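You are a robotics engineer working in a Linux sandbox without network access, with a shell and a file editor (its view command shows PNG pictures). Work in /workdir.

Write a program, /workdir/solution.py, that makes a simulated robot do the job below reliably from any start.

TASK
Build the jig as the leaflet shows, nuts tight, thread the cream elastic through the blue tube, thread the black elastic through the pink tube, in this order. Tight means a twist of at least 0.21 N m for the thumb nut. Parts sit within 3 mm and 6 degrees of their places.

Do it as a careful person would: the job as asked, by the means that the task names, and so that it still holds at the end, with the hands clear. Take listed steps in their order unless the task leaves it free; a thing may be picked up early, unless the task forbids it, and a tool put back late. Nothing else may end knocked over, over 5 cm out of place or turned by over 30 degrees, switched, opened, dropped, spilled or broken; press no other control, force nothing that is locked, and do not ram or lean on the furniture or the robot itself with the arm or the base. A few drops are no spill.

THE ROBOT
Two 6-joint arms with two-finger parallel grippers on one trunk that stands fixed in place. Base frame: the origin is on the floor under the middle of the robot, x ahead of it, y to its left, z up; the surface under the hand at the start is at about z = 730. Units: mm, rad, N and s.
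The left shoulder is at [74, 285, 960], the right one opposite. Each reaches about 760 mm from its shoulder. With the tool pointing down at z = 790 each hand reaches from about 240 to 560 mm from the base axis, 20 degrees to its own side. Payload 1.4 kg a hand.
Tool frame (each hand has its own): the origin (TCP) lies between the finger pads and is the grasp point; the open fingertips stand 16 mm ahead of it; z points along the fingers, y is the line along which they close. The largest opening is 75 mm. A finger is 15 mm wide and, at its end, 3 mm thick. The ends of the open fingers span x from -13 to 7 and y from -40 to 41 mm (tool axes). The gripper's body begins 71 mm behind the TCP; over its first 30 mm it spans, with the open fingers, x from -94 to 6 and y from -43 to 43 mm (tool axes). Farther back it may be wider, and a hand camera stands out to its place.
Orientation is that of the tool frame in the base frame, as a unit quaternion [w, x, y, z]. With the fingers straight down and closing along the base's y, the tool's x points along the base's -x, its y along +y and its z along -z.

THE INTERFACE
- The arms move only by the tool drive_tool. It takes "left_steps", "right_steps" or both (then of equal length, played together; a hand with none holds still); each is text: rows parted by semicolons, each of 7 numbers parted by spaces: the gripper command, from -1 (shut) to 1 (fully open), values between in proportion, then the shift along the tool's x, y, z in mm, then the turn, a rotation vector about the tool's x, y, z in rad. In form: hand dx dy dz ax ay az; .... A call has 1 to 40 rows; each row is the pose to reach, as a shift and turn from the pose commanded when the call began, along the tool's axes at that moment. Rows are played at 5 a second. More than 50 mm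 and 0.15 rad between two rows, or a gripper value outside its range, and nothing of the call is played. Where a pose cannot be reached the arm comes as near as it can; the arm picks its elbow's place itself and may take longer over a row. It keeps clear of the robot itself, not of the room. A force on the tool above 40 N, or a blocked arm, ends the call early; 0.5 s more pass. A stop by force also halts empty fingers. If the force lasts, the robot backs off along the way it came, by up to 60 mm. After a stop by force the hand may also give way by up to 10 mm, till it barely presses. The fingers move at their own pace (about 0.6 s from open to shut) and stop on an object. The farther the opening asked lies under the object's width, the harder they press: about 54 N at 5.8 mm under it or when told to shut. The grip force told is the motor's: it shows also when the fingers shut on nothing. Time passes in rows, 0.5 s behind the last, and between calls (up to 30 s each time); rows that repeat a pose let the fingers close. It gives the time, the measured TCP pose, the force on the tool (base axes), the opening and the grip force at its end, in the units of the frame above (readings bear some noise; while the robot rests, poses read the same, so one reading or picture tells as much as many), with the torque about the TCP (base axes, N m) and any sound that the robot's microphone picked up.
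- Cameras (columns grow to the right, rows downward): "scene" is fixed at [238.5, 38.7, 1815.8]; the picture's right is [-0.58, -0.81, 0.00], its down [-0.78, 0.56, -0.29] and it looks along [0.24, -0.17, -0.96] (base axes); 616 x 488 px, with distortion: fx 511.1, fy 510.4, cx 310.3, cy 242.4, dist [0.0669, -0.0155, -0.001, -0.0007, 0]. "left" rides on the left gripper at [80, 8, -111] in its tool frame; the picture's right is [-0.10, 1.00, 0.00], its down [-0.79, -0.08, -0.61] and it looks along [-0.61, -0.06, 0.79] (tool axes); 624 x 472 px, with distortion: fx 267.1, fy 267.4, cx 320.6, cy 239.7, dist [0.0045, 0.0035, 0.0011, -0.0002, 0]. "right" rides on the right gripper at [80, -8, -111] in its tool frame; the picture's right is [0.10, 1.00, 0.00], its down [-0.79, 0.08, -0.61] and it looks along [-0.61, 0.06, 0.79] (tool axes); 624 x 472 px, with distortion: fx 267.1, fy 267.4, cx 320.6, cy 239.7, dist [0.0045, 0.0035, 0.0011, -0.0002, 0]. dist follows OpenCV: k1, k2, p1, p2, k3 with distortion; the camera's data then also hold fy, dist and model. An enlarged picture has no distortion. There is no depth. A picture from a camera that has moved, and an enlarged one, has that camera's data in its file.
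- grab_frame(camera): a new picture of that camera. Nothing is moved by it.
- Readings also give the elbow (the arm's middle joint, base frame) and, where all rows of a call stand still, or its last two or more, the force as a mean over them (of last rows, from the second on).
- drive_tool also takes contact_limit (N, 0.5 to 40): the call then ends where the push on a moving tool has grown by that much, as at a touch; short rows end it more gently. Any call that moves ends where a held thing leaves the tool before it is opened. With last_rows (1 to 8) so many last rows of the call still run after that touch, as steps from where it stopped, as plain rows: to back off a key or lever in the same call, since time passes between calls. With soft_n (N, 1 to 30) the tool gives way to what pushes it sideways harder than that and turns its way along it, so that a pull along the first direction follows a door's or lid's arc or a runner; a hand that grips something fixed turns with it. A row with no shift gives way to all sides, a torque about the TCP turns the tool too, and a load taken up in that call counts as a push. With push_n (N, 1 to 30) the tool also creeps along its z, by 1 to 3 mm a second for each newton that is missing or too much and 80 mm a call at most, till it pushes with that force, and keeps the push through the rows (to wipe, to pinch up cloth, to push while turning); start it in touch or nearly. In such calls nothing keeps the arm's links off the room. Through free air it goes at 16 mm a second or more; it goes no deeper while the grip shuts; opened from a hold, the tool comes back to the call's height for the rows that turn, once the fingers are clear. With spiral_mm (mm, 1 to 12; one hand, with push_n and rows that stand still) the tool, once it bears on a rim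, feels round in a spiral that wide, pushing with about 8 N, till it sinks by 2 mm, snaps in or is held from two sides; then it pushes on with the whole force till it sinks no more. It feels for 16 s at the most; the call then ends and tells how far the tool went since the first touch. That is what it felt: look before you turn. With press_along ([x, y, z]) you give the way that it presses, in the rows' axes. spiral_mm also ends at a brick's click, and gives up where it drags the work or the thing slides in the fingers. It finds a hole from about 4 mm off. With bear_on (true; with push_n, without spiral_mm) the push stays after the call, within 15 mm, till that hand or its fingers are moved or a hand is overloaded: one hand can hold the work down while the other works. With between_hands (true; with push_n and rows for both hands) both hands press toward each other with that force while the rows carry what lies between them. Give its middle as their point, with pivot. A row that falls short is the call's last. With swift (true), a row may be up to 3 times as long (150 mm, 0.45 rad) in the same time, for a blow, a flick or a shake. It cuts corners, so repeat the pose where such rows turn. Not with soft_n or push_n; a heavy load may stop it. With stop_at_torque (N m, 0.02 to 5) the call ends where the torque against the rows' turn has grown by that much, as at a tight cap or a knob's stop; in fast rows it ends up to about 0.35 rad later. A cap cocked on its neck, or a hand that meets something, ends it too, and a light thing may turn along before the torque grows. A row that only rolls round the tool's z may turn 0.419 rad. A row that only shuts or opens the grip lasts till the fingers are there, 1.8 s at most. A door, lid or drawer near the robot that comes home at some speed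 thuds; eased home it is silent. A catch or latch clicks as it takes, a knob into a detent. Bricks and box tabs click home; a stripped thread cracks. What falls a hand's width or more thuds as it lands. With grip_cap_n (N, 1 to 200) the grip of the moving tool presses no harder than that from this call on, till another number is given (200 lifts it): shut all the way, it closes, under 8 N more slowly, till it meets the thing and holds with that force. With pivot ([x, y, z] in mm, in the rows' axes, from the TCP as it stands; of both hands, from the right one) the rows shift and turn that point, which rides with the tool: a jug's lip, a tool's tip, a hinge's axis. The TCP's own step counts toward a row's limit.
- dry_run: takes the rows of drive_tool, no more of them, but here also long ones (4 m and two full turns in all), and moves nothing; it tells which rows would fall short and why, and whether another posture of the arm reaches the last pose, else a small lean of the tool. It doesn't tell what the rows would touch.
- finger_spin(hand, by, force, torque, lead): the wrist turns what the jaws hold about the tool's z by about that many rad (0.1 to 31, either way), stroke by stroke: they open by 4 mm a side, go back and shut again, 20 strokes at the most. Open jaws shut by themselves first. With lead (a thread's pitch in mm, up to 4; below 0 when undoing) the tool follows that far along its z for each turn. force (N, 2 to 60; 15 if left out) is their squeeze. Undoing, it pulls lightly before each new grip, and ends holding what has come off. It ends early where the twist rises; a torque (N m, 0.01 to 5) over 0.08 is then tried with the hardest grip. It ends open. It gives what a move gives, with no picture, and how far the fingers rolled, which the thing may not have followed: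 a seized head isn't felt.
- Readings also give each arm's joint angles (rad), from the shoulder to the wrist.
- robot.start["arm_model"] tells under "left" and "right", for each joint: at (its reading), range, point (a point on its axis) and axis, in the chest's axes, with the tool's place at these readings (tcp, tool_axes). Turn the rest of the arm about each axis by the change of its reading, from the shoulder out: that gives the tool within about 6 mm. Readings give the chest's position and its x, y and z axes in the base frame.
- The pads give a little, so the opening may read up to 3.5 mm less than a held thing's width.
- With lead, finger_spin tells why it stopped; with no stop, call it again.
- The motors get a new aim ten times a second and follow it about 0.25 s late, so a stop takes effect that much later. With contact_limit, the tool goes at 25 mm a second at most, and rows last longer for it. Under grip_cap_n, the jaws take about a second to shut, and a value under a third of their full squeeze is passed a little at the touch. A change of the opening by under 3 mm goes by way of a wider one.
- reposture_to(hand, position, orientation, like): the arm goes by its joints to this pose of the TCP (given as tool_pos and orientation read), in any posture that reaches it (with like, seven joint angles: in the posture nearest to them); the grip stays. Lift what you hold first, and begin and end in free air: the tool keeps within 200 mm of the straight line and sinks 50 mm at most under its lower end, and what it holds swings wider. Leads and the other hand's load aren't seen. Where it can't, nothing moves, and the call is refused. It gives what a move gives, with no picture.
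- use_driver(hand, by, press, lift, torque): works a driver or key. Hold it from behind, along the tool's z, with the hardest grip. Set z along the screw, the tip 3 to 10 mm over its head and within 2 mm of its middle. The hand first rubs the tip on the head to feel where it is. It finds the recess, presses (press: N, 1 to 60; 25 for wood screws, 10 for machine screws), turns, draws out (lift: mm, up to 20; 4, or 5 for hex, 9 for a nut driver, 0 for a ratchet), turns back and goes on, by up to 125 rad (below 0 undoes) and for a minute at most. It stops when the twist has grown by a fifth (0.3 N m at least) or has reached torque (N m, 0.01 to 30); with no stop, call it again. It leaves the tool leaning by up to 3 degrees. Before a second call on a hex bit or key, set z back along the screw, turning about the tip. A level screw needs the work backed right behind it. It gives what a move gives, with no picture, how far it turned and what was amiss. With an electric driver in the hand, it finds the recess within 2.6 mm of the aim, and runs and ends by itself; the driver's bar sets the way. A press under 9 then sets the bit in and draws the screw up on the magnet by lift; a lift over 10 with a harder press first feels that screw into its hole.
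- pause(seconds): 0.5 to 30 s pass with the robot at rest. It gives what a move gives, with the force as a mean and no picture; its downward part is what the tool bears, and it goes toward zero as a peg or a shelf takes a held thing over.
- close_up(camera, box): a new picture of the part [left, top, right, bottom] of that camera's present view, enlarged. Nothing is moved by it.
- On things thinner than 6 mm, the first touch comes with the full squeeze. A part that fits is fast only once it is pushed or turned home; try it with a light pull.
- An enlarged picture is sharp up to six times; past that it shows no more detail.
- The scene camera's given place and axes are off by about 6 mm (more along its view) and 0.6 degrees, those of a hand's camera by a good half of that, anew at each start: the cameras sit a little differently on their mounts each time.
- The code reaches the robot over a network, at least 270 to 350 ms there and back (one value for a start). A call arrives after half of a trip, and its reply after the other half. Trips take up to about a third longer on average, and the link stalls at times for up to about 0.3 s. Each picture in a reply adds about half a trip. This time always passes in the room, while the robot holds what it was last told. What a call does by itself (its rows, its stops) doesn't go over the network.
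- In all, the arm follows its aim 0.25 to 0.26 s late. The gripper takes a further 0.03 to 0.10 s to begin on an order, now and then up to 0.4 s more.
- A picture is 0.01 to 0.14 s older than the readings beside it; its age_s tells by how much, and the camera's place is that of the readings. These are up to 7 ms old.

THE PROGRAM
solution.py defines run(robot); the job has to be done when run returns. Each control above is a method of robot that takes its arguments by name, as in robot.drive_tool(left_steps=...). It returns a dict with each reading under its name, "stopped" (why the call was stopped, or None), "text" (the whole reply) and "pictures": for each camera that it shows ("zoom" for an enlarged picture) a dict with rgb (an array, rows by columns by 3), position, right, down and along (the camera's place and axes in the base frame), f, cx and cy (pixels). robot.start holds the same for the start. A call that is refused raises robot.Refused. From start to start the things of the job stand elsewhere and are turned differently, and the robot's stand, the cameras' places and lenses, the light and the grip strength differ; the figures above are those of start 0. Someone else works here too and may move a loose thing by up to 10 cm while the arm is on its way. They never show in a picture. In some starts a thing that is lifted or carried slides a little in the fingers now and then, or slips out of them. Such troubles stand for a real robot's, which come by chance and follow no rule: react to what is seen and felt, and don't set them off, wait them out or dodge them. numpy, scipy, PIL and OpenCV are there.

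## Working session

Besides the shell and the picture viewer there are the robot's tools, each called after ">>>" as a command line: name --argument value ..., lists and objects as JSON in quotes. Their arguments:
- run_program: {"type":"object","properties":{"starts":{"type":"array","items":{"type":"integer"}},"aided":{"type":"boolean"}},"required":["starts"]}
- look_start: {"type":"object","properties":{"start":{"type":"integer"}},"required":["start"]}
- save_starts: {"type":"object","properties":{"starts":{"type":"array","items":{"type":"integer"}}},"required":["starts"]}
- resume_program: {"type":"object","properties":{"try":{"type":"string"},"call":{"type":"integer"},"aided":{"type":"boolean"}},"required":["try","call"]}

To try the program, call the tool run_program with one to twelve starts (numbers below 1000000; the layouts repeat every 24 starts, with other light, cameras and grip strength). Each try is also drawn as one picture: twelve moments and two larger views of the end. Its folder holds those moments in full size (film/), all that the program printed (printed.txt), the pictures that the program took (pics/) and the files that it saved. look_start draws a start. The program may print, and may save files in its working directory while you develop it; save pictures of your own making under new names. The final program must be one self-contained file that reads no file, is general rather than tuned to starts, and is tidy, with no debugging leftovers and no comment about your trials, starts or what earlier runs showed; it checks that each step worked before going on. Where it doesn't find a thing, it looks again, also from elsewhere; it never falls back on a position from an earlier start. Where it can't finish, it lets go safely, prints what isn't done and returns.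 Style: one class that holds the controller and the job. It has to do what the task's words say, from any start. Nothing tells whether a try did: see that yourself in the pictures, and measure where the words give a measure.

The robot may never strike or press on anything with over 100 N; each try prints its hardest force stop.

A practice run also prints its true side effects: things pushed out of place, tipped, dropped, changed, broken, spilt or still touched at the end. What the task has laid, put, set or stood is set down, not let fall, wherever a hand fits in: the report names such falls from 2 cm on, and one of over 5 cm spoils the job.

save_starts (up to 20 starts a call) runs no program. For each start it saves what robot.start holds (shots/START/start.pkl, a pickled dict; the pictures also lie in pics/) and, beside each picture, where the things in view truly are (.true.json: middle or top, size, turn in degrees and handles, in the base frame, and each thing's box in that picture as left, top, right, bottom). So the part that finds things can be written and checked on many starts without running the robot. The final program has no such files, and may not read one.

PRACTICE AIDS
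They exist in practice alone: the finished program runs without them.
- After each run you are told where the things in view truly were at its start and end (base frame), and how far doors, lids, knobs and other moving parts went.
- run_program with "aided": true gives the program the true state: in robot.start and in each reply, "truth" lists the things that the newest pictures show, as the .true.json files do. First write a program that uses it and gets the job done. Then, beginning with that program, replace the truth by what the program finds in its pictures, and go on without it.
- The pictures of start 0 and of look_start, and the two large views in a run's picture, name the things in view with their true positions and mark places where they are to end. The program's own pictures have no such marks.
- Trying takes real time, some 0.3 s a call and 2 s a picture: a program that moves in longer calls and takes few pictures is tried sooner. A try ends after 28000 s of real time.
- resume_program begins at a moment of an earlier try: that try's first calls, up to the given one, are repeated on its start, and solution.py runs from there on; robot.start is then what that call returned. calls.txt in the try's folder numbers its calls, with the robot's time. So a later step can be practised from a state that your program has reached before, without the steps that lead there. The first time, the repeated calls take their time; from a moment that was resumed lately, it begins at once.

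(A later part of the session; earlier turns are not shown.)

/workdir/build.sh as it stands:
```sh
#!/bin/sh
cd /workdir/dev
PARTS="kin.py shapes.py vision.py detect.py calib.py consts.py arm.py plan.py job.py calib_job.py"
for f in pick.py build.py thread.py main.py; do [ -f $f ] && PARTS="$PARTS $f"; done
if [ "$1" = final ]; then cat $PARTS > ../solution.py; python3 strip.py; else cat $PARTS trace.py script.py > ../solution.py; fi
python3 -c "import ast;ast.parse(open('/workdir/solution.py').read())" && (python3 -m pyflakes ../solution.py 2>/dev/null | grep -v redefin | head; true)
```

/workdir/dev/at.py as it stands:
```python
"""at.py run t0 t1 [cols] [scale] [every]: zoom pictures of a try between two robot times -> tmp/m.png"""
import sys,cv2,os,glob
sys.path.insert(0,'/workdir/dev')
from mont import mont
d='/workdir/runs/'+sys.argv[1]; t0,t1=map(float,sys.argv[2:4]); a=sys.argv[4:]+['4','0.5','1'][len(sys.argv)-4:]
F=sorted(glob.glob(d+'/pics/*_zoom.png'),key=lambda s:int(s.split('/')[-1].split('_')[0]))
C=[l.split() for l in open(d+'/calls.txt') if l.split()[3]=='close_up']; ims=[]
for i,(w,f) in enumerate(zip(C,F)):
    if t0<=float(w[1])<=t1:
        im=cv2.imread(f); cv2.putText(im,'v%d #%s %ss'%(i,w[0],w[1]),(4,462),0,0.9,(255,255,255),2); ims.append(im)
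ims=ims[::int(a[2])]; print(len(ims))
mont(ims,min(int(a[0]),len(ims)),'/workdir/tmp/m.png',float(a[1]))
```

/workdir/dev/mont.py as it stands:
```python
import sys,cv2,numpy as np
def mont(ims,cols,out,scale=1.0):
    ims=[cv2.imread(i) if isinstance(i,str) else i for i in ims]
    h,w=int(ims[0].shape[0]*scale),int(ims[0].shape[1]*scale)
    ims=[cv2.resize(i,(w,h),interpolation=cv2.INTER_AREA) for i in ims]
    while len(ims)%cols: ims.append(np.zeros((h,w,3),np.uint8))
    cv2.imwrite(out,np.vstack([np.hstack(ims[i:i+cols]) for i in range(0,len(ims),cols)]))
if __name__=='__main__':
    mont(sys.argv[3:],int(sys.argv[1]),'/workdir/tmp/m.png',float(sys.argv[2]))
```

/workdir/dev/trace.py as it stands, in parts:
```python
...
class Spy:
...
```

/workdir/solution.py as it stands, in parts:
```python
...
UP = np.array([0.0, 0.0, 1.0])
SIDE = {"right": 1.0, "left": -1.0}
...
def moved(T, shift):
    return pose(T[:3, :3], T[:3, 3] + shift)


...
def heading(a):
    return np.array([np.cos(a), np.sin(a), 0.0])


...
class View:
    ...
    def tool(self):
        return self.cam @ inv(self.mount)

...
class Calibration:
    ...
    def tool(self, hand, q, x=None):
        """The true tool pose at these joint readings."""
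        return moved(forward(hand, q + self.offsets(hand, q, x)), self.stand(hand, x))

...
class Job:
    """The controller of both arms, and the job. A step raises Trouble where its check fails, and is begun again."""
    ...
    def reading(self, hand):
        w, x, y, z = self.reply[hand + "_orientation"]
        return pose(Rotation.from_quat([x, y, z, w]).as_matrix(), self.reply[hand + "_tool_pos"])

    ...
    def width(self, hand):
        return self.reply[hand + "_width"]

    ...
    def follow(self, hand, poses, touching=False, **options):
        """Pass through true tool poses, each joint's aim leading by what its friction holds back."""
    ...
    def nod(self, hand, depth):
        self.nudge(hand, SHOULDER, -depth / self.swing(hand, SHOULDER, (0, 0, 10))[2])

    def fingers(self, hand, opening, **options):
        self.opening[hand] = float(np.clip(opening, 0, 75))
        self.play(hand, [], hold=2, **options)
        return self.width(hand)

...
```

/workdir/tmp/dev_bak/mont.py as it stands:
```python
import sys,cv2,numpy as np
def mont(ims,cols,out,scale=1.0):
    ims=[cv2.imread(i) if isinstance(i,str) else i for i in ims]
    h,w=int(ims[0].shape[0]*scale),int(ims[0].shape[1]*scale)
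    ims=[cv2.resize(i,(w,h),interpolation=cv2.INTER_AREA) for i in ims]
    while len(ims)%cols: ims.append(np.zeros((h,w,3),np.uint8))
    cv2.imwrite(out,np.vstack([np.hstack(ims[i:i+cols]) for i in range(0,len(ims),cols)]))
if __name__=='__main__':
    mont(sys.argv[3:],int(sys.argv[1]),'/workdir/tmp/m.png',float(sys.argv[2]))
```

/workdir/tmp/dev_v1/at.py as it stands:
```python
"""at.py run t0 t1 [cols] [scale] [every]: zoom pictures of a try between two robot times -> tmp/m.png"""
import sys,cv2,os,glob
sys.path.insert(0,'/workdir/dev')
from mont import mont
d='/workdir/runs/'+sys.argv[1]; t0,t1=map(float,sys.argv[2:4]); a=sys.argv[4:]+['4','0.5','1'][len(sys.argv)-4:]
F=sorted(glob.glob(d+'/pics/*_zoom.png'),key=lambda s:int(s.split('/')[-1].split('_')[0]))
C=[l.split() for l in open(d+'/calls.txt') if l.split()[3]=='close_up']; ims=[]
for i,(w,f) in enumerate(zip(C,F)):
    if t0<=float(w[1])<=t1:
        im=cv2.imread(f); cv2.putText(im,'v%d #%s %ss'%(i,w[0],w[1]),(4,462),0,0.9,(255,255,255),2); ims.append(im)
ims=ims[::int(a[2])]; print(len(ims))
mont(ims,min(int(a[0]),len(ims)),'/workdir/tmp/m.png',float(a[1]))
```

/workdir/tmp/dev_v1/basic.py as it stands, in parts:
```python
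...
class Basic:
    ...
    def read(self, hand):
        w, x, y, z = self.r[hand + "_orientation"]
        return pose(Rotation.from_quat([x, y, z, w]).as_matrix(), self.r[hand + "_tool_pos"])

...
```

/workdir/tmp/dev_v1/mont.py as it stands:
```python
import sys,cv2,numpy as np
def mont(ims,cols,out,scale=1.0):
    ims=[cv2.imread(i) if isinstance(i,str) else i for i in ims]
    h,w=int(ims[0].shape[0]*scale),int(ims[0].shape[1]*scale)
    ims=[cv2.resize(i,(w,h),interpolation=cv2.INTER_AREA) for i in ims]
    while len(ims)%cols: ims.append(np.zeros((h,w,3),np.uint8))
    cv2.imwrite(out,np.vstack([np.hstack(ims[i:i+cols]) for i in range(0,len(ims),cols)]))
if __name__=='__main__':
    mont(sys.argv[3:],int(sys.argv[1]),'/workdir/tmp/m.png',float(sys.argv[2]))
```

```bash
cd /workdir; cat dev/consts.py; cat dev/plan.py; sed -n 1,140p dev/arm.py
```

```text
KIT = {"blue": 1, "pink": 1, "pipe": 2, "bar": 2, "nut": 2}
NAMES = {"blue": "blue tube", "pink": "pink tube", "pipe": "guide pipe", "bar": "clamp bar", "nut": "thumb nut",
         "red": "cream elastic's bodkin", "yellow": "black elastic's bodkin"}
BODKINS = ("red", "yellow")
TUBES, THREADS = {-LANE_Y: "blue", LANE_Y: "pink"}, {-LANE_Y: "red", LANE_Y: "yellow"}
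GRIPPED = {"blue": 44, "pink": 44, "pipe": 25, "bar": 12, "nut": 16, "red": 4.5, "yellow": 4.5}
# Spots, in the table's axes, that a hand looks at to see the kit's side of the table, or the bodkins' side.
SCAN = {"kit": [(420, -475), (600, -560), (650, -180), (420, -125)], "bodkins": [(460, 300), (635, 125), (400, 40)]}
SCAN_SHIFTS = ((0, 0), (-0.13, 0), (0.13, 25), (-0.13, -25), (0.13, -25), (-0.13, 25))
# Places that the base is seen from, by the building arm and by the other: side and tilt (degrees), lean, distance.
NEAR_SIGHTS = [(180, -45, 0, 320), (100, -10, -0.45, 300), (100, 25, -0.35, 300), (180, -22, 0, 300),
               (260, -10, 0.45, 300), (260, 25, 0.35, 300)]
FAR_SIGHTS = [(140, -22, -0.35, 300), (100, -35, -0.35, 300), (240, -10, 0.7, 300), (200, -58, 0.35, 310),
              (240, -58, 0.1, 320), (120, -20, -0.7, 460), (240, -50, 0.7, 520), (235, -58, 0.7, 440)]
LEEWAYS = sorted(np.mgrid[-20:21:20, -30:21:10, -0.4:0.41:0.2, -40:121:40].reshape(4, -1).T,
                 key=lambda v: np.linalg.norm(v / [25, 12, 0.4, 50]))
# A pipe's way into its tube, leg by leg: the x that its front has to pass, then three ways to get there, as stops of
# the front (x, height over the axis, pitch). The last leg lifts the fingertips toward the top of the near rail.
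PIPE_LEGS = [(-45, [], [], []), (-18, [(-24, -0.5), (-12, 0)], [(-12, 0)], [(-12, 0)]),
             (26.5, [(0, 3, 0.02), (14, 6, 0.03), (31, 7, 0.03)],
              [(20, 8, 0.02), (20, 11, 0.02), (32, 11, 0.02)], [(20, 12, 0.02), (20, 15, 0.02), (33, 15, 0.02)])]
BAR_TURNS = (-0.12, 0.12, -0.25, 0.25, -0.4, 0.4)
# How far from the jig's middle the arm has to reach to draw a bodkin out in one pull, and in two.
LONG_PULL, SHORT_PULL = 270, 115
DRAWN = 175  # from the jig's middle to that of a bodkin that has drawn its elastic through
TUBE_LEAN = 0.22
TIGHT = 0.33  # N m as read, which holds up to 0.1 N m of the wrist's own friction
# How far a fitted part may be off its seat: spread of the fit, and shifts along its own z to begin from.
SEAT_SEARCH = {"blue": ([1.5, 1.5, 2, 0.03, 0.03, 1e-3], (0,)), "pink": ([1.5, 1.5, 2, 0.03, 0.03, 1e-3], (0,)),
               "pipe": ([0.8, 0.8, 2, 0.01, 0.01, 1e-3], (0, 3, -3, -6, -9, -12, -15)),
               "bar": ([0.8, 0.8, 1.5, 0.02, 0.02, 0.1], (0, -3, -7, -12, -18)),
               "nut": ([0.3, 0.3, 1.2, 0.005, 0.005, 1e-3], (0, 2.5, 5, 7.5))}


def level(T, like):
    """T with no more tilt than like has."""
    return pose(rz(rotvec(T[:3, :3] @ like[:3, :3].T)[2]) @ like[:3, :3], T[:3, 3])


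def facing(T, G, kind):
    """The same pose of a symmetric part, told so that its y is the closing line and its length leads to the camera."""
    R = G[:3, :3].T @ T[:3, :3]
    if kind in BODKINS:
        return T
    if kind == "bar":
        return T @ pose(max([np.eye(3), rx(np.pi), ry(np.pi), rz(np.pi)], key=lambda C: np.trace((R @ C)[:2, :2])))
    flip = rx(np.pi) if kind != "nut" and R[0, 2] < 0 else np.eye(3)
    return T @ pose(flip @ rz(np.arctan2(-(R @ flip)[1, 0], (R @ flip)[1, 1])))


def squared(grip, kind):
    """The pose in the hand that the flat pads force on a part: centred, its long axis across the closing line."""
    long = 0 if kind in ("bar", *BODKINS) else 2
    axis = grip[:3, long]
    flat = unit(axis * [1, 0, 1])
    turn = rot(np.cross(axis, flat) / np.sinc(np.arccos(np.clip(axis @ flat, -1, 1)) / np.pi))
    pad = np.array([0, 0, 10.0])
    return pose(turn @ grip[:3, :3], (pad + turn @ (grip[:3, 3] - pad)) * [1, 0, 1])


FOOTPRINT = np.array([(x, y, 0) for x in np.linspace(-65, 65, 9) for y in np.linspace(-80, 80, 11)])


def in_the_way(cloud, way):
    """Whether the base, at any of these poses, comes near the points."""
    return any((np.abs(apply(inv(B), cloud)[:, :2]) < [65 + 24, 80 + 24]).all(1).any() for B in way)


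def drag_path(A, B):
    """The base's poses from A to B; it turns mostly toward the end."""
    n = len(straight(A, B, 15))
    return [pose(between(A, B, t ** 1.5)[:3, :3], between(A, B, t)[:3, 3]) for t in np.arange(1, n + 1) / n]


def exit_side(B):
    """Azimuth, in the base's own axes, of the pipes' end that is toward the robot's right."""
    return 0.0 if B[1, 0] < 0 else np.pi


def robot_side(B):
    """Azimuth, in the base's own axes, of its long side's direction that is toward the robot."""
    return -np.pi / 2 * np.sign(B[:2, 1] @ B[:2, 3])


def lane_seat(y, side=0.0, lean=0.0):
    """A tube's or pipe's pose in the base, its axis toward side, rolled away from the studs by lean."""
    return pose(rx(-np.sign(y) * lean) @ hand_frame(side, np.pi / 2), [0, y, AXIS_Z])


def tube_poses(y, side):
    """The hand's usual poses, in the base's axes, when it lays a tube."""
    T = lane_seat(y, side, TUBE_LEAN) @ pose(ry(np.radians(-55)), [10, 0, 0])
    return [T, moved(T, 55 * UP)]


def pipe_poses(y):
    """The hand's usual poses, in the base's axes, when it slides a pipe in."""
    return [pose(hand_frame(0, tilt), [x, y, z]) for x, z, tilt in
            ((-120, 80, 0.44), (-118, 66, 0.44), (-88, 66, 0.44), (-57, 66, 0.44), (-85, 100, 0), (-50, 54, 0))]


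# ---------------------------------------------------------------- the controller and the job

# For each joint: how far friction holds it back either way, how far it jumps when it breaks free,
# and the side from which it is brought to rest.
BAND = np.array([[-6, -24, -13, -11, -8, -10], [5, 13, 13, 11, 8, 10]]) / 1e3
JUMP = np.array([2.5, 4.0, 3.5, 2.5, 2.5, 2.5]) / 1e3
BACK_OFF = np.array([25, -55, -40, 50, 45, 50]) / 1e3
SHOULDER, ELBOW, ROLL = 1, 2, 5
OTHER = {"right": "left", "left": "right"}
GRID = np.stack(np.meshgrid(np.arange(120, 860, 5.0), np.arange(-800, 400, 5.0), [TABLE], indexing="ij"), -1)[:, :, 0]


class Trouble(Exception):
    """A step didn't work out."""


class Part:
    """A loose part: its kind, its pose as last seen, and its place in the jig once it sits there."""

    def __init__(self, kind, T):
        self.kind, self.shape, self.T, self.seat = kind, SHAPES[kind], T, None

    @property
    def upright(self):
        return abs(self.T[2, 2]) > 0.7

    def points(self, T=None):
        return apply(self.T if T is None else T, self.shape.cloud)


def between(A, B, t):
    return pose(A[:3, :3] @ rot(t * rotvec(A[:3, :3].T @ B[:3, :3])), A[:3, 3] + t * (B[:3, 3] - A[:3, 3]))


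def gap(A, B):
    """Distance and angle between two poses."""
    cos = (np.trace(A[:3, :3].T @ B[:3, :3]) - 1) / 2
    return np.linalg.norm(A[:3, 3] - B[:3, 3]), np.arccos(np.clip(cos, -1, 1))


def straight(A, B, step=20.0):
    """Poses on the way from A (left out) to B."""
    far, turn = gap(A, B)
    n = int(max(far / step, turn / 0.12)) + 1
    return [between(A, B, (i + 1) / n) for i in range(n)]


def bearing(hand, point):
    """Azimuth and level distance of a point from the hand's shoulder."""
    v = (point - shoulder(hand))[:2]
    return azimuth(v), np.linalg.norm(v)


def post(hand, outward, reach, height, tilt=0.0):
    """A pose in the arm's own plane, the camera toward the robot; outward is away from the other arm."""
    a = -SIDE[hand] * outward
    return pose(hand_frame(a + np.pi, tilt), shoulder(hand) * [1, 1, 0] + reach * heading(a) + height * UP)


def look_pose(hand, target, side, tilt, distance, lean=0.0):
    """A pose from which the camera sees the target well clear of the fingers."""
    R = hand_frame(side, tilt) @ rx(lean)
    return pose(R, target - R @ ([80, -8 * SIDE[hand], -111] + distance * unit([-0.225, 0.02 * SIDE[hand], 1.087])))
```

```bash
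cd /workdir; grep -n "def let_go" -A22 solution.py; grep -n "def nod" -A14 solution.py; grep -n "def fingers" -A16 solution.py; grep -n "def __init__(self, robot)" -A32 solution.py; grep -n "def close_on" -A40 solution.py; grep -n "def hand_distance" -A24 solution.py; grep -n "def check_hold" -A14 solution.py
```

```text
1812:    def let_go(self, hand, opening, back):
1813-        """Open the fingers and draw the hand back by that shift, as far as the arm reaches."""
1814-        part, T = self.held[hand], self.tool(hand)
1815-        self.fingers(hand, opening)
1816-        if part:
1817-            part.T, self.held[hand] = T @ self.in_hand[hand], None
1818-        way = straight(self.tool(hand), moved(T, back), 30)
1819-        self.follow(hand, [G for G in way if self.cal.readings(hand, G) is not None], hold=0)
1820-
1821-    def free_spot(self, hand, part, rest, also=()):
1822-        """A pose on the table for the held part, resting as in rest, handy and out of the base's way.
1823-        also holds further tool poses, in the part's axes, that have to be feasible there. Or None."""
1824-        cells = apply(self.frame, GRID[::3, ::3][GRID[::3, ::3, 1] < 0])
1825-        reach = np.linalg.norm(cells[:, :2] - shoulder(hand)[:2], axis=1)
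1826-        cells = cells[(reach > 250) & (reach < 460) & (self.room_at(cells) > 40)]
1827-        site, points = self.cal.base() if self.site is None else self.site, self.obstacles(hand, part)
1828-        way = np.array([B[:2, 3] for B in straight(self.cal.base(), site)])
1829-        local = np.abs(apply(inv(site), cells))
1830-        merit = np.minimum(self.spare(cells, part), 110) + 0.5 * np.minimum(self.room_at(cells), 80)
1831-        merit -= 0.08 * np.linalg.norm(cells - rest[:3, 3], axis=1)
1832-        merit -= 3 * np.maximum(np.linalg.norm(cells[:, :2] - shoulder(hand)[:2], axis=1) - 425, 0)
1833-        merit -= 2 * np.maximum(165 - cKDTree(way).query(cells[:, :2])[0], 0)
1834-        merit -= 40 * (part.kind in ("pipe", "blue", "pink")) * (local[:, :2] < [260, 120]).all(1)
1303:    def nod(self, hand, depth):
1304-        self.nudge(hand, SHOULDER, -depth / self.swing(hand, SHOULDER, (0, 0, 10))[2])
1305-
1306-    def fingers(self, hand, opening, **options):
1307-        self.opening[hand] = float(np.clip(opening, 0, 75))
1308-        self.play(hand, [], hold=2, **options)
1309-        return self.width(hand)
1310-
1311-    # ------------------------------------------------------------ finding a way
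1312-
1313-    def things(self, *skip):
1314-        """Shape and pose of all that is known to lie about."""
1315-        found = [(p.shape, p.T) for p in self.parts if p not in skip and p not in self.held.values()]
1316-        return found + ([(SHAPES["base"], self.cal.base())] if self.base_known and "base" not in skip else [])
1317-
1306:    def fingers(self, hand, opening, **options):
1307-        self.opening[hand] = float(np.clip(opening, 0, 75))
1308-        self.play(hand, [], hold=2, **options)
1309-        return self.width(hand)
1310-
1311-    # ------------------------------------------------------------ finding a way
1312-
1313-    def things(self, *skip):
1314-        """Shape and pose of all that is known to lie about."""
1315-        found = [(p.shape, p.T) for p in self.parts if p not in skip and p not in self.held.values()]
1316-        return found + ([(SHAPES["base"], self.cal.base())] if self.base_known and "base" not in skip else [])
1317-
1318-    def obstacles(self, hand, *skip):
1319-        other = self.tool(OTHER[hand])
1320-        points = [apply(T, shape.cloud) for shape, T in self.things(*skip)]
1321-        points += [*self.fixtures.values(), apply(other, HAND.cloud[::6]), apply(other, hand_corners(75))]
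1322-        return np.vstack(points)
1177:    def __init__(self, robot):
1178-        self.robot, self.reply = robot, robot.start
1179-        self.lens = {h: {k: robot.start["pictures"][h][k] for k in ("f", "cx", "cy")} for h in SIDE}
1180-        self.cal = Calibration({h: inv(self.reading(h)) @ camera_pose(robot.start["pictures"][h]) for h in SIDE})
1181-        self.aim = {h: self.joints(h) for h in SIDE}
1182-        self.lag = {h: np.zeros(6) for h in SIDE}
1183-        self.opening = {h: 75.0 for h in SIDE}
1184-        self.tint = {h: None for h in SIDE}
1185-        self.calibrated = {h: False for h in SIDE}
1186-        self.held = {h: None for h in SIDE}
1187-        self.in_hand = {h: None for h in SIDE}
1188-        self.frame, self.builder, self.pull, self.margin = np.eye(4), "right", LONG_PULL, 0.15
1189-        self.parts, self.base_known, self.front_known, self.rounds, self.site = [], False, False, 0, None
1190-        self.room = np.full(GRID.shape[:2], 1e3)
1191-        self.free = {area: np.zeros(GRID.shape[:2], bool) for area in SCAN}
1192-        self.fixtures = {area: np.zeros((0, 3)) for area in SCAN}
1193-        self.rack = np.zeros(GRID.shape[:2], bool)
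1194-        self.fed, self.laid = set(), []
1195-
1196-    # ------------------------------------------------------------ readings
1197-
1198-    def reading(self, hand):
1199-        w, x, y, z = self.reply[hand + "_orientation"]
1200-        return pose(Rotation.from_quat([x, y, z, w]).as_matrix(), self.reply[hand + "_tool_pos"])
1201-
1202-    def joints(self, hand):
1203-        q = inverse(hand, self.reading(hand))
1204-        return np.delete(self.reply[hand + "_joint angles"], 2) if q is None else q
1205-
1206-    def tool(self, hand):
1207-        return self.cal.tool(hand, self.joints(hand))
1208-
1209-    def width(self, hand):
1789:    def close_on(self, hand, part, G, away=30 * UP):
1790-        """Come down on the grasp, shut the fingers and move off by away. False where they hold nothing."""
1791-        self.follow(hand, [moved(G, z * UP) for z in (36, 22, 10, 0)], hold=3)
1792-        if gap(self.tool(hand), G)[0] < 7 and part.kind not in BODKINS:
1793-            self.settle(hand, G, 1.5, tries=2)
1794-        if gap(self.tool(hand), G)[0] < 7:
1795-            high = self.tool(hand)[2, 3] - G[2, 3]
1796-            if part.kind in BODKINS and high > -1.5:
1797-                self.nod(hand, high + 2.5)
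1798-            tool, opening = self.tool(hand), self.opening[hand]
1799-            width = self.fingers(hand, 0)
1800-            if 0.75 < width / GRIPPED[part.kind] < 1.9:
1801-                if part.kind == "bar" and part.upright != (width > 13):
1802-                    part.T = moved(part.T, (-2 if width > 13 else 2) * UP) @ pose(rx(np.pi / 2))
1803-                part.T = facing(part.T, G, part.kind)
1804-                self.held[hand], self.in_hand[hand] = part, squared(inv(tool) @ part.T, part.kind)
1805-                self.line(hand, moved(G, away))
1806-                self.check_hold(hand)
1807-                return True
1808-            self.fingers(hand, opening)
1809-        self.line(hand, moved(G, 55 * UP))
1810-        return False
1811-
1812-    def let_go(self, hand, opening, back):
1813-        """Open the fingers and draw the hand back by that shift, as far as the arm reaches."""
1814-        part, T = self.held[hand], self.tool(hand)
1815-        self.fingers(hand, opening)
1816-        if part:
1817-            part.T, self.held[hand] = T @ self.in_hand[hand], None
1818-        way = straight(self.tool(hand), moved(T, back), 30)
1819-        self.follow(hand, [G for G in way if self.cal.readings(hand, G) is not None], hold=0)
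1820-
1821-    def free_spot(self, hand, part, rest, also=()):
1822-        """A pose on the table for the held part, resting as in rest, handy and out of the base's way.
1823-        also holds further tool poses, in the part's axes, that have to be feasible there. Or None."""
1824-        cells = apply(self.frame, GRID[::3, ::3][GRID[::3, ::3, 1] < 0])
1825-        reach = np.linalg.norm(cells[:, :2] - shoulder(hand)[:2], axis=1)
1826-        cells = cells[(reach > 250) & (reach < 460) & (self.room_at(cells) > 40)]
1827-        site, points = self.cal.base() if self.site is None else self.site, self.obstacles(hand, part)
1828-        way = np.array([B[:2, 3] for B in straight(self.cal.base(), site)])
1829-        local = np.abs(apply(inv(site), cells))
340:def hand_distance(points, opening):
341-    """Signed distance from the gripper and its camera, for points in the tool's frame."""
342-    x, y, z = points.T
343-    back, thick = (np.interp(-z, -FINGER[:, 0], FINGER[:, i]) for i in (1, 2))
344-    out = np.abs(y) - opening / 2
345-    d = np.stack([np.maximum(x - 7, 0.7 * (back - x)), np.maximum(-out, 0.93 * (out - thick)),
346-                  np.maximum(z - 16, -65 - z)], 1)
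347-    return np.minimum(np.linalg.norm(np.maximum(d, 0), axis=1) + np.minimum(d.max(1), 0), HAND.distance(points))
348-
349-
350-def hand_corners(opening):
351-    """The gripper's outermost points."""
352-    fingers = [(x, s * (opening / 2 + y), z) for z, back, thick in FINGER
353-               for x in (back, 7) for y in (0, thick) for s in (-1, 1)]
354-    body = [(x, y, z) for x in (-94, 7) for y in (-45, 45) for z in (-60, -92)]
355-    wrist = [(x, y, z) for x in (-80, -8) for y in (-36, 36) for z in (-135, -205)]
356-    camera = [(87 + x, y, z - 121) for x, z in ((15, 2), (-2, 15), (2, -15), (-15, -2)) for y in (-20, 20)]
357-    return np.array(fingers + body + wrist + camera)
358-
359-
360-def gripper_hulls(opening):
361-    """Convex pieces of the gripper that its own camera sees."""
362-    pieces = [[(x, y, z) for x in (-94, 8) for y in (-45, 45) for z in (-62, -92)],
363-              [(x, y, z) for x in (-74, -10) for y in (-32, 32) for z in (-85, -135)]]
364-    for s in (-1, 1):
1478:    def check_hold(self, hand):
1479-        """Raise where the fingers have lost their part."""
1480-        part = self.held[hand]
1481-        if part and self.width(hand) < 0.5 * GRIPPED[part.kind]:
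1482-            part.T = self.tool(hand) @ self.in_hand[hand]
1483-            part.T[2, 3] = TABLE + 20
1484-            self.held[hand] = None
1485-            raise Trouble("the " + NAMES[part.kind] + " slipped out of the fingers")
1486-
1487-    # ------------------------------------------------------------ getting to know the table
1488-
1489-    def face_table(self):
1490-        """Find which way the table lies. The arm that is nearer to the kit's side of it builds the jig."""
1491-        self.frame = pose(rz(table_heading(self.robot.grab_frame(camera="scene")["pictures"]["scene"])))
1492-        self.builder = min(SIDE, key=lambda h: bearing(h, apply(self.frame, [500, -250, TABLE]))[1])
```

```bash
cd /workdir; python3 dev/at.py 048_start138 1310 1445 5 0.5
```

```text
15
```

View /workdir/tmp/m.png

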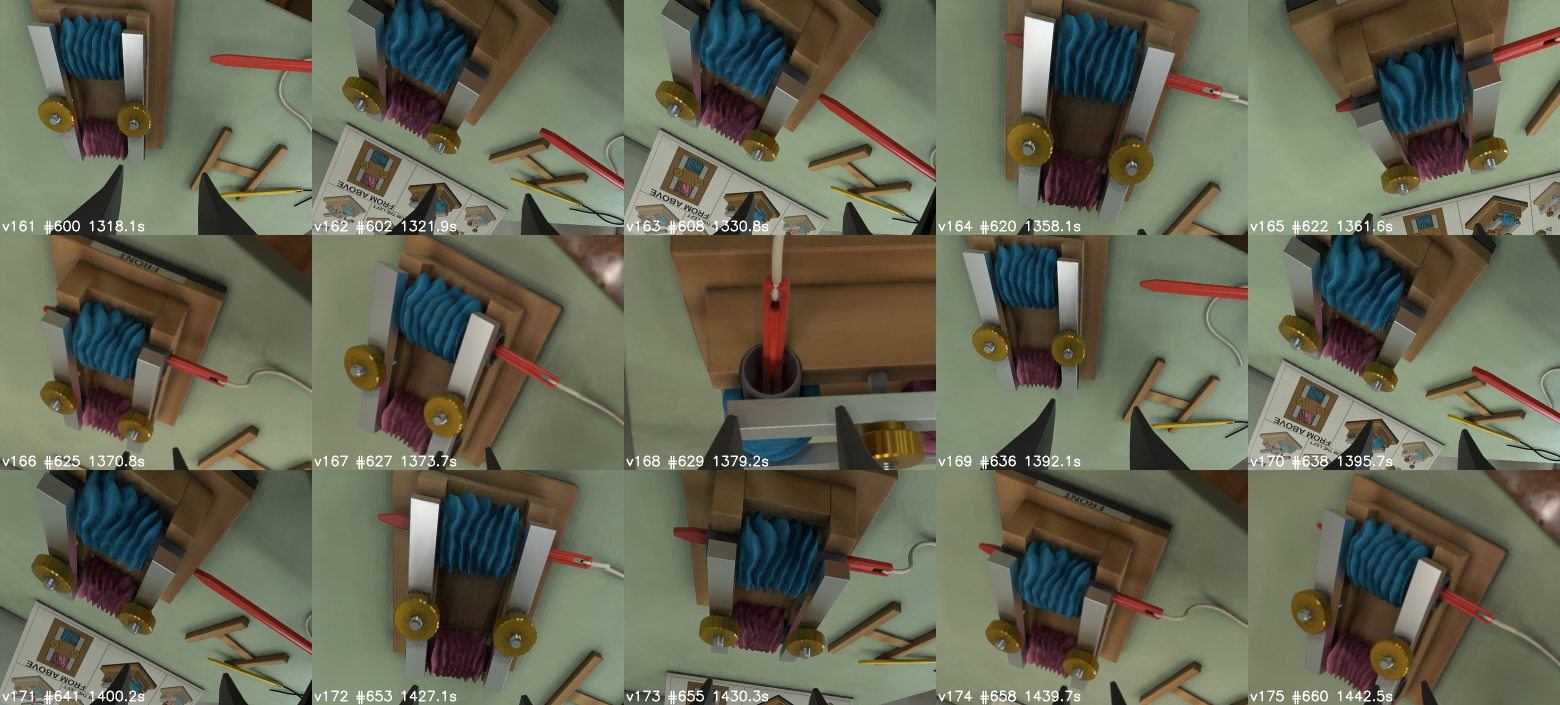

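```bash
cd /workdir; cat > dev/script.py <<'E'

RESUME = None


def where(job, tag):
    for cam in ("left", "scene"):
        r = job.robot.grab_frame(camera=cam)
        b = [t for t in r.get("truth", []) if "bodkin" in t["name"]]
        print(tag, cam, [(t.get("middle") or t.get("top"), t.get("turn")) for t in b] if b else None, "tool", job.reading("left")[:3, 3], "w", job.width("left"), "F", job.reply["left_contact_force"])


def script(job, resumed):
    h = "left"
    job.opening[h] = 0.0
    print(job.reply.get("truth"))
    where(job, "end of push")
    ax = heading(np.radians(-76))
    print("axes", job.reading(h)[:3, :3].round(3).tolist())
    job.nod(h, 4); where(job, "nod")
    T = job.tool(h)
    job.fingers(h, 22); where(job, "open")
    for f in (0.1, 0.2, 0.35, 0.5, 0.75, 1.0):
        job.follow(h, [moved(T, f * (45 * UP - 45 * ax))], hold=1); where(job, "back %.2f" % f)


def run(robot):
    sys.stdout = open("log.txt", "w", buffering=1)
    spy = Spy(robot)
    try:
        start = dict(robot.start)
        start["pictures"] = {h: robot.grab_frame(camera=h)["pictures"][h] for h in SIDE}
        spy.start = start
        job = Job(spy)
        script(job, True)
    except BaseException:
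        print(traceback.format_exc())
E
./build.sh; python3 - <<'E'
import json,glob
f=sorted(glob.glob('/workdir/shots/*/*.true.json')+glob.glob('/workdir/shots/*/pics/*.true.json'))[0]; print(open(f).read()[:500])
E
```

```text
{"time_s": 0.0, "things": [{"name": "jig base", "centre": [534.0, -174.0, 782.0], "size": [130.0, 160.0, 104.0], "yaw": -151.0, "tilt": 0, "foot_top_z": [730.0, 834.0], "box": [184, 229, 295, 294]}, {"name": "bunched blue tube", "centre": [587.0, -451.0, 754.0], "size": [45.0, 45.0, 48.0], "yaw": -43.0, "tilt": 0, "foot_top_z": [730.0, 778.0], "box": [100, 283, 136, 313]}, {"name": "guide pipe", "centre": [247.0, -346.0, 774.0], "size": [25.0, 25.0, 88.0], "yaw": -130.0, "tilt": 0, "foot_top_z":
```

```bash
cd /workdir; sed -i 's/\[(t.get("middle") or t.get("top"), t.get("turn")) for t in b\]/[(t.get("centre"), t.get("yaw"), t.get("tilt")) for t in b]/; s/if "bodkin" in t\["name"\]\]/if "bodkin" in t["name"] or "cream" in t["name"]]/' dev/script.py; grep -n '"truth"' dev/final.py dev/load.py | head -5; ./build.sh; python3 - <<'E'
import pickle,glob
v=pickle.load(open(sorted(glob.glob('/workdir/runs/042_start90/views/*.pkl'))[50],'rb')); print(type(v['truth']), str(v['truth'])[:400])
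E
```

```text
<class 'list'> [{'name': 'jig base', 'centre': [373.0, -180.0, 782.0], 'size': [130.0, 160.0, 104.0], 'yaw': -74.0, 'tilt': 0, 'foot_top_z': [730.0, 834.0]}, {'name': 'bunched blue tube', 'centre': [329.0, -193.0, 788.0], 'size': [45.0, 45.0, 48.0], 'yaw': 16.0, 'tilt': 90, 'foot_top_z': [758.0, 818.0]}, {'name': 'guide pipe', 'centre': [416.0, -168.0, 787.0], 'size': [25.0, 25.0, 88.0], 'yaw': 16.0, 'tilt': 90,
```

>>> resume_program --try "048_start138" --call 564 --aided true

```text
start 138: the program ran to its end; ended at 1263 s after 28 calls; force stops 0; side effects: none; picture: runs/049_start138/film.png
truly, at the start (base frame, mm): jig base middle [554.0, -183.0, 782.0], turned -134.0 degrees; bunched blue tube middle [332.0, -557.0, 754.0], turned -31.0 degrees; guide pipe middle [522.0, -543.0, 774.0], turned -159.0 degrees; clamp bar middle [361.0, -129.0, 736.0], turned -55.0 degrees; bunched pink tube middle [413.0, -473.0, 754.0], turned 160.0 degrees; guide pipe middle [387.0, -398.0, 774.0], turned -140.0 degrees; clamp bar middle [671.0, -389.0, 736.0], turned 12.0 degrees; thumb nut middle [422.0, -632.0, 738.0], turned -127.0 degrees; thumb nut middle [421.0, -347.0, 738.0], turned -170.0 degrees; cream elastic middle [450.0, 242.0, 726.0]; blue tube top [332.0, -557.0, 754.0], turned -31.0 degrees; black elastic middle [445.0, 203.0, 732.0]; bodkin middle [396.0, 118.0, 739.0], turned -106.0 degrees; bodkin middle [462.0, 77.0, 742.0], turned -74.0 degrees
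truly, at the end (base frame, mm): jig base middle [364.0, -195.0, 782.0], turned -76.0 degrees; bunched blue tube middle [321.0, -208.0, 788.0], turned -166.0 degrees; guide pipe middle [408.0, -186.0, 787.0], turned -166.0 degrees; clamp bar middle [371.0, -230.0, 805.0], turned -76.0 degrees; bunched pink tube middle [408.0, -186.0, 788.0], turned 14.0 degrees; guide pipe middle [321.0, -208.0, 787.0], turned -166.0 degrees; clamp bar middle [355.0, -163.0, 805.0], turned 104.0 degrees; thumb nut middle [356.0, -162.0, 819.0], turned 27.0 degrees; thumb nut middle [372.0, -229.0, 819.0], turned -8.0 degrees; cream elastic middle [312.0, -27.0, 740.0]; blue tube top [321.0, -208.0, 788.0], turned -166.0 degrees; black elastic middle [432.0, 196.0, 732.0]; pink tube top [408.0, -186.0, 788.0], turned 14.0 degrees; bodkin middle [318.0, -195.0, 780.0], turned -77.0 degrees; bodkin middle [462.0, 77.0, 742.0], turned -74.0 degrees
```

```bash
cd /workdir; ls runs | tail -3; cut -c1-260 runs/049_start138/log.txt | grep -v '^\[{'
```

```text
048_start143
048_start159
049_start138
end of push left [([312.0, -27.0, 744.0], None, None), ([321.0, -195.0, 788.0], -76.0, 1), ([462.0, 77.0, 742.0], -74.0, 8)] tool [ 299.3 -129.9  807.7] w 6.5 F [-1.0, 2.2, 0.2]
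end of push scene [([312.0, -27.0, 744.0], None, None), ([321.0, -195.0, 788.0], -76.0, 1), ([462.0, 77.0, 742.0], -74.0, 8)] tool [ 299.3 -129.9  807.7] w 6.5 F [-1.0, 2.2, 0.2]
axes [[-0.202, 0.967, 0.154], [0.757, 0.254, -0.602], [-0.622, -0.005, -0.783]]
nod left [([311.0, -27.0, 741.0], None, None), ([319.0, -195.0, 782.0], -76.0, 2), ([462.0, 77.0, 742.0], -74.0, 8)] tool [ 297.8 -129.9  801.6] w 6.5 F [-1.7, 1.9, 1.4]
nod scene [([311.0, -27.0, 741.0], None, None), ([319.0, -195.0, 782.0], -76.0, 2), ([462.0, 77.0, 742.0], -74.0, 8)] tool [ 297.8 -129.9  801.6] w 6.5 F [-1.7, 1.9, 1.4]
1248.7 #6  fingers left 22 -> 21.80
open left [([312.0, -27.0, 740.0], None, None), ([318.0, -195.0, 780.0], -77.0, 8), ([462.0, 77.0, 742.0], -74.0, 8)] tool [ 297.  -129.   798.7] w 21.8 F [-1.4, 1.3, 0.6]
open scene [([312.0, -27.0, 740.0], None, None), ([318.0, -195.0, 780.0], -77.0, 8), ([462.0, 77.0, 742.0], -74.0, 8)] tool [ 297.  -129.   798.7] w 21.8 F [-1.4, 1.3, 0.6]
back 0.10 left [([312.0, -27.0, 740.0], None, None), ([318.0, -195.0, 780.0], -77.0, 8), ([462.0, 77.0, 742.0], -74.0, 8)] tool [ 297.2 -126.1  798.6] w 21.8 F [1.0, -2.4, -0.5]
back 0.10 scene [([312.0, -27.0, 740.0], None, None), ([318.0, -195.0, 780.0], -77.0, 8), ([462.0, 77.0, 742.0], -74.0, 8)] tool [ 297.2 -126.1  798.6] w 21.8 F [1.0, -2.4, -0.5]
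back 0.20 left [([312.0, -27.0, 740.0], None, None), ([318.0, -195.0, 780.0], -77.0, 8), ([462.0, 77.0, 742.0], -74.0, 8)] tool [ 294.1 -121.   805.9] w 21.8 F [1.4, -2.5, -0.1]
back 0.20 scene [([312.0, -27.0, 740.0], None, None), ([318.0, -195.0, 780.0], -77.0, 8), ([462.0, 77.0, 742.0], -74.0, 8)] tool [ 294.1 -121.   805.9] w 21.8 F [1.4, -2.5, -0.1]
back 0.35 left [([312.0, -27.0, 740.0], None, None), ([318.0, -195.0, 780.0], -77.0, 8), ([462.0, 77.0, 742.0], -74.0, 8)] tool [ 293.3 -117.4  816.2] w 21.8 F [0.6, -1.7, -0.2]
back 0.35 scene [([312.0, -27.0, 740.0], None, None), ([318.0, -195.0, 780.0], -77.0, 8), ([462.0, 77.0, 742.0], -74.0, 8)] tool [ 293.3 -117.4  816.2] w 21.8 F [0.6, -1.7, -0.2]
back 0.50 left [([312.0, -27.0, 740.0], None, None), ([318.0, -195.0, 780.0], -77.0, 8), ([462.0, 77.0, 742.0], -74.0, 8)] tool [ 288.9 -108.2  820.8] w 21.8 F [1.0, -1.7, -1.7]
back 0.50 scene [([312.0, -27.0, 740.0], None, None), ([318.0, -195.0, 780.0], -77.0, 8), ([462.0, 77.0, 742.0], -74.0, 8)] tool [ 288.9 -108.2  820.8] w 21.8 F [1.0, -1.7, -1.7]
back 0.75 left [([312.0, -27.0, 740.0], None, None), ([318.0, -195.0, 780.0], -77.0, 8), ([462.0, 77.0, 742.0], -74.0, 8)] tool [290.3 -97.5 837.8] w 21.8 F [0.7, -2.9, -0.8]
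back 0.75 scene [([312.0, -27.0, 740.0], None, None), ([318.0, -195.0, 780.0], -77.0, 8), ([462.0, 77.0, 742.0], -74.0, 8)] tool [290.3 -97.5 837.8] w 21.8 F [0.7, -2.9, -0.8]
back 1.00 left [([312.0, -27.0, 740.0], None, None), ([318.0, -195.0, 780.0], -77.0, 8), ([462.0, 77.0, 742.0], -74.0, 8)] tool [286.7 -86.9 848.5] w 21.8 F [0.7, -1.6, -0.5]
back 1.00 scene [([312.0, -27.0, 740.0], None, None), ([318.0, -195.0, 780.0], -77.0, 8), ([462.0, 77.0, 742.0], -74.0, 8)] tool [286.7 -86.9 848.5] w 21.8 F [0.7, -1.6, -0.5]
```

```bash
cd /workdir; cp tmp/final_v4.py solution.py; cp dev/script_full.py dev/script.py; ls runs/049_start138/pics | head -8; grep -n "def map_table" -A42 solution.py; grep -n "def calibrate" -A46 solution.py
```

```text
622_right.json
622_right.png
623_left.json
623_left.png
624_left.json
624_left.png
625_scene.json
625_scene.png
1573:    def map_table(self, views, area):
1574-        """Note where that area of the table is bare, and where the leaflet and the wooden rack stand."""
1575-        grid = apply(self.frame, GRID)
1576-        bare, hidden, other, wood = (np.zeros(GRID.shape[:2], bool) for _ in range(4))
1577-        for view in views:
1578-            known = np.zeros(view.own.shape, bool)
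1579-            for shape, T in self.things():
1580-                known |= view.silhouette(shape, T, 10)
1581-            uv = view.project(grid)
1582-            inside = view.open_at(uv) & (apply(inv(view.cam), grid)[..., 2] > 50)
1583-            green = view.at(view.colour("table"), uv) > 0.3
1584-            bare |= inside & green
1585-            hidden |= inside & view.at(known, uv)
1586-            other |= inside & ~green & ~view.at(known, uv)
1587-            base = view.silhouette(SHAPES["base"], self.cal.base(), 15)
1588-            wood |= inside & view.at((view.colour("wood") > 0.5) & ~base, uv)
1589-        self.free[area] = cv2.medianBlur((bare | hidden & ~other).astype(np.uint8), 3) > 0
1590-        if area == "bodkins":
1591-            self.rack = cv2.medianBlur(wood.astype(np.uint8), 3) > 0
1592-        free = (self.free["kit"] | self.free["bodkins"]) & ~self.rack
1593-        self.room = 5 * cv2.distanceTransform(free.astype(np.uint8), cv2.DIST_L2, 5)
1594-        shut = cv2.erode((other & ~bare).astype(np.uint8), np.ones((13, 5), np.uint8), anchor=(2, 0)) > 0
1595-        shut &= (GRID[..., 0] > 620) & (GRID[..., 1] < 240)
1596-        foot = np.array([GRID[column.argmax(), j] for j, column in enumerate(shut.T) if column.any()]).reshape(-1, 3)
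1597-        self.fixtures[area] = apply(self.frame, np.vstack([foot + [0.25 * z + 10, 0, z] for z in range(0, 270, 12)]))
1598-
1599-    def room_at(self, points):
1600-        """How far the points lie, on the table, from its edge and from all that is no known part."""
1601-        ij = np.rint((apply(inv(self.frame), points)[..., :2] - GRID[0, 0, :2]) / 5).astype(int)
1602-        ij = np.clip(ij, 0, np.array(self.room.shape) - 1)
1603-        return self.room[ij[..., 0], ij[..., 1]]
1604-
1605-    def spare(self, points, *skip):
1606-        """How far the points lie, seen from above, from the known things."""
1607-        cloud = np.vstack([apply(T, shape.cloud[::5]) for shape, T in self.things(*skip)] + [np.zeros((1, 3))])
1608-        return cKDTree(cloud[:, :2]).query(np.asarray(points)[..., :2])[0]
1609-
1610-    def locate_base(self, views):
1611-        """Find the base afresh, keeping its front where that is known."""
1612-        for view in sorted(views, key=lambda v: -v.colour("wood")[40:300, 150:474].sum()):
1613-            self.repose(view)
1614-            fit = spot_base(view, self.jig(), azimuth(self.cal.base()[:3, 0]), self.calibrated[view.hand])
1615-            if fit is not None:
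1505:    def calibrate(self, hand):
1506-        """See the base from many sides."""
1507-        self.opening[hand], seen = 0.0, 0
1508-        for side, tilt, lean, distance in NEAR_SIGHTS if hand == self.builder else FAR_SIGHTS:
1509-            target = self.cal.base()[:3, 3] + 35 * UP
1510-            ahead, points = bearing(hand, target)[0], self.obstacles(hand)
1511-            for aside, up, over, farther in LEEWAYS:
1512-                T = look_pose(hand, target, ahead + SIDE[hand] * np.radians(side + aside),
1513-                              np.radians(max(tilt + up, -62)), distance + farther, SIDE[hand] * (lean + over))
1514-                if self.slack(hand, T) > 0.04 and self.clearance(hand, T, points) > 25:
1515-                    self.travel(hand, T)
1516-                    view = self.look(hand, apply(self.cal.base(), SHAPES["base"].corners), 35 if seen < 3 else 15)
1517-                    if self.base_in(view, 1.0 if seen < 3 else 0.4) is not None:
1518-                        seen += 1
1519-                    elif hand == self.builder and not seen:
1520-                        self.attempt(self.locate_base, [self.look(hand)])
1521-                    break
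1522-        if seen < 3:
1523-            if hand != self.builder:
1524-                self.park(hand)
1525-                self.look_at_base(self.builder)
1526-            raise Trouble("the base wasn't seen often enough")
1527-        self.calibrated[hand] = True
1528-
1529-    def find_tips(self, hand):
1530-        """Measure where the fingertips lie in the camera's picture, with bare table behind them."""
1531-        self.opening[hand], choices = 75.0, []
1532-        tips = np.array([(x, y, 15.0) for x in (-8, 20) for y in (-52, -38, -24, 24, 38, 52)])
1533-        posts = (300, 900, 0), (380, 900, 0), (300, 900, 0.3), (380, 900, 0.3), (300, 960, 0.2)
1534-        for outward in np.arange(-0.9, 0.9, 0.12):
1535-            for reach, height, tilt in posts:
1536-                T = post(hand, outward, reach, height, tilt)
1537-                eye, ahead = apply(T, [80, 0, -111]), apply(T, tips)
1538-                behind = [eye + (ahead - eye) * (z - eye[2]) / (ahead[:, 2:] - eye[2]) for z in (TABLE, TABLE + 45)]
1539-                room = min(self.room_at(np.vstack(behind)).min(), self.spare(np.vstack(behind)).min(), 25)
1540-                choices.append((0.02 * gap(T, self.tool(hand))[0] - room, T))
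1541-        for _, T in sorted(choices, key=lambda c: c[0])[:5]:
1542-            if self.slack(hand, T) > 0.04 and self.clearance(hand, T, self.obstacles(hand), 75) > 20:
1543-                self.travel(hand, T, hold=4)
1544-                view = self.look(hand, apply(self.tool(hand), tips), 8)
1545-                point = find_fingertips(view, self.width(hand))
1546-                if point is not None and self.cal.see_point(hand, point, TIP * [1, 0, 1], 0.5) < 5:
1547-                    return
1548-
1549-    def take_stock(self, views):
1550-        """List the loose parts that the views show, and map where the table is bare."""
1551-        for view in views:
```

```bash
cd /workdir; python3 - <<'E'
import cv2,glob,sys
sys.path.insert(0,'dev')
from mont import mont
L=sorted(glob.glob('runs/049_start138/pics/*_left.png')); print(L[:4])
ims=[cv2.imread(L[1])]
F=sorted(glob.glob('runs/048_start138/pics/*_zoom.png'),key=lambda s:int(s.split('/')[-1].split('_')[0]))
for i in range(128,139):
    im=cv2.imread(F[i]); cv2.putText(im,'v%d %s'%(i,F[i].split('/')[-1]),(4,462),0,0.9,(255,255,255),2); ims.append(im)
mont(ims,4,'tmp/m.png',0.62)
E
```

```text
['runs/049_start138/pics/623_left.png', 'runs/049_start138/pics/624_left.png', 'runs/049_start138/pics/627_left.png', 'runs/049_start138/pics/630_left.png']
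```

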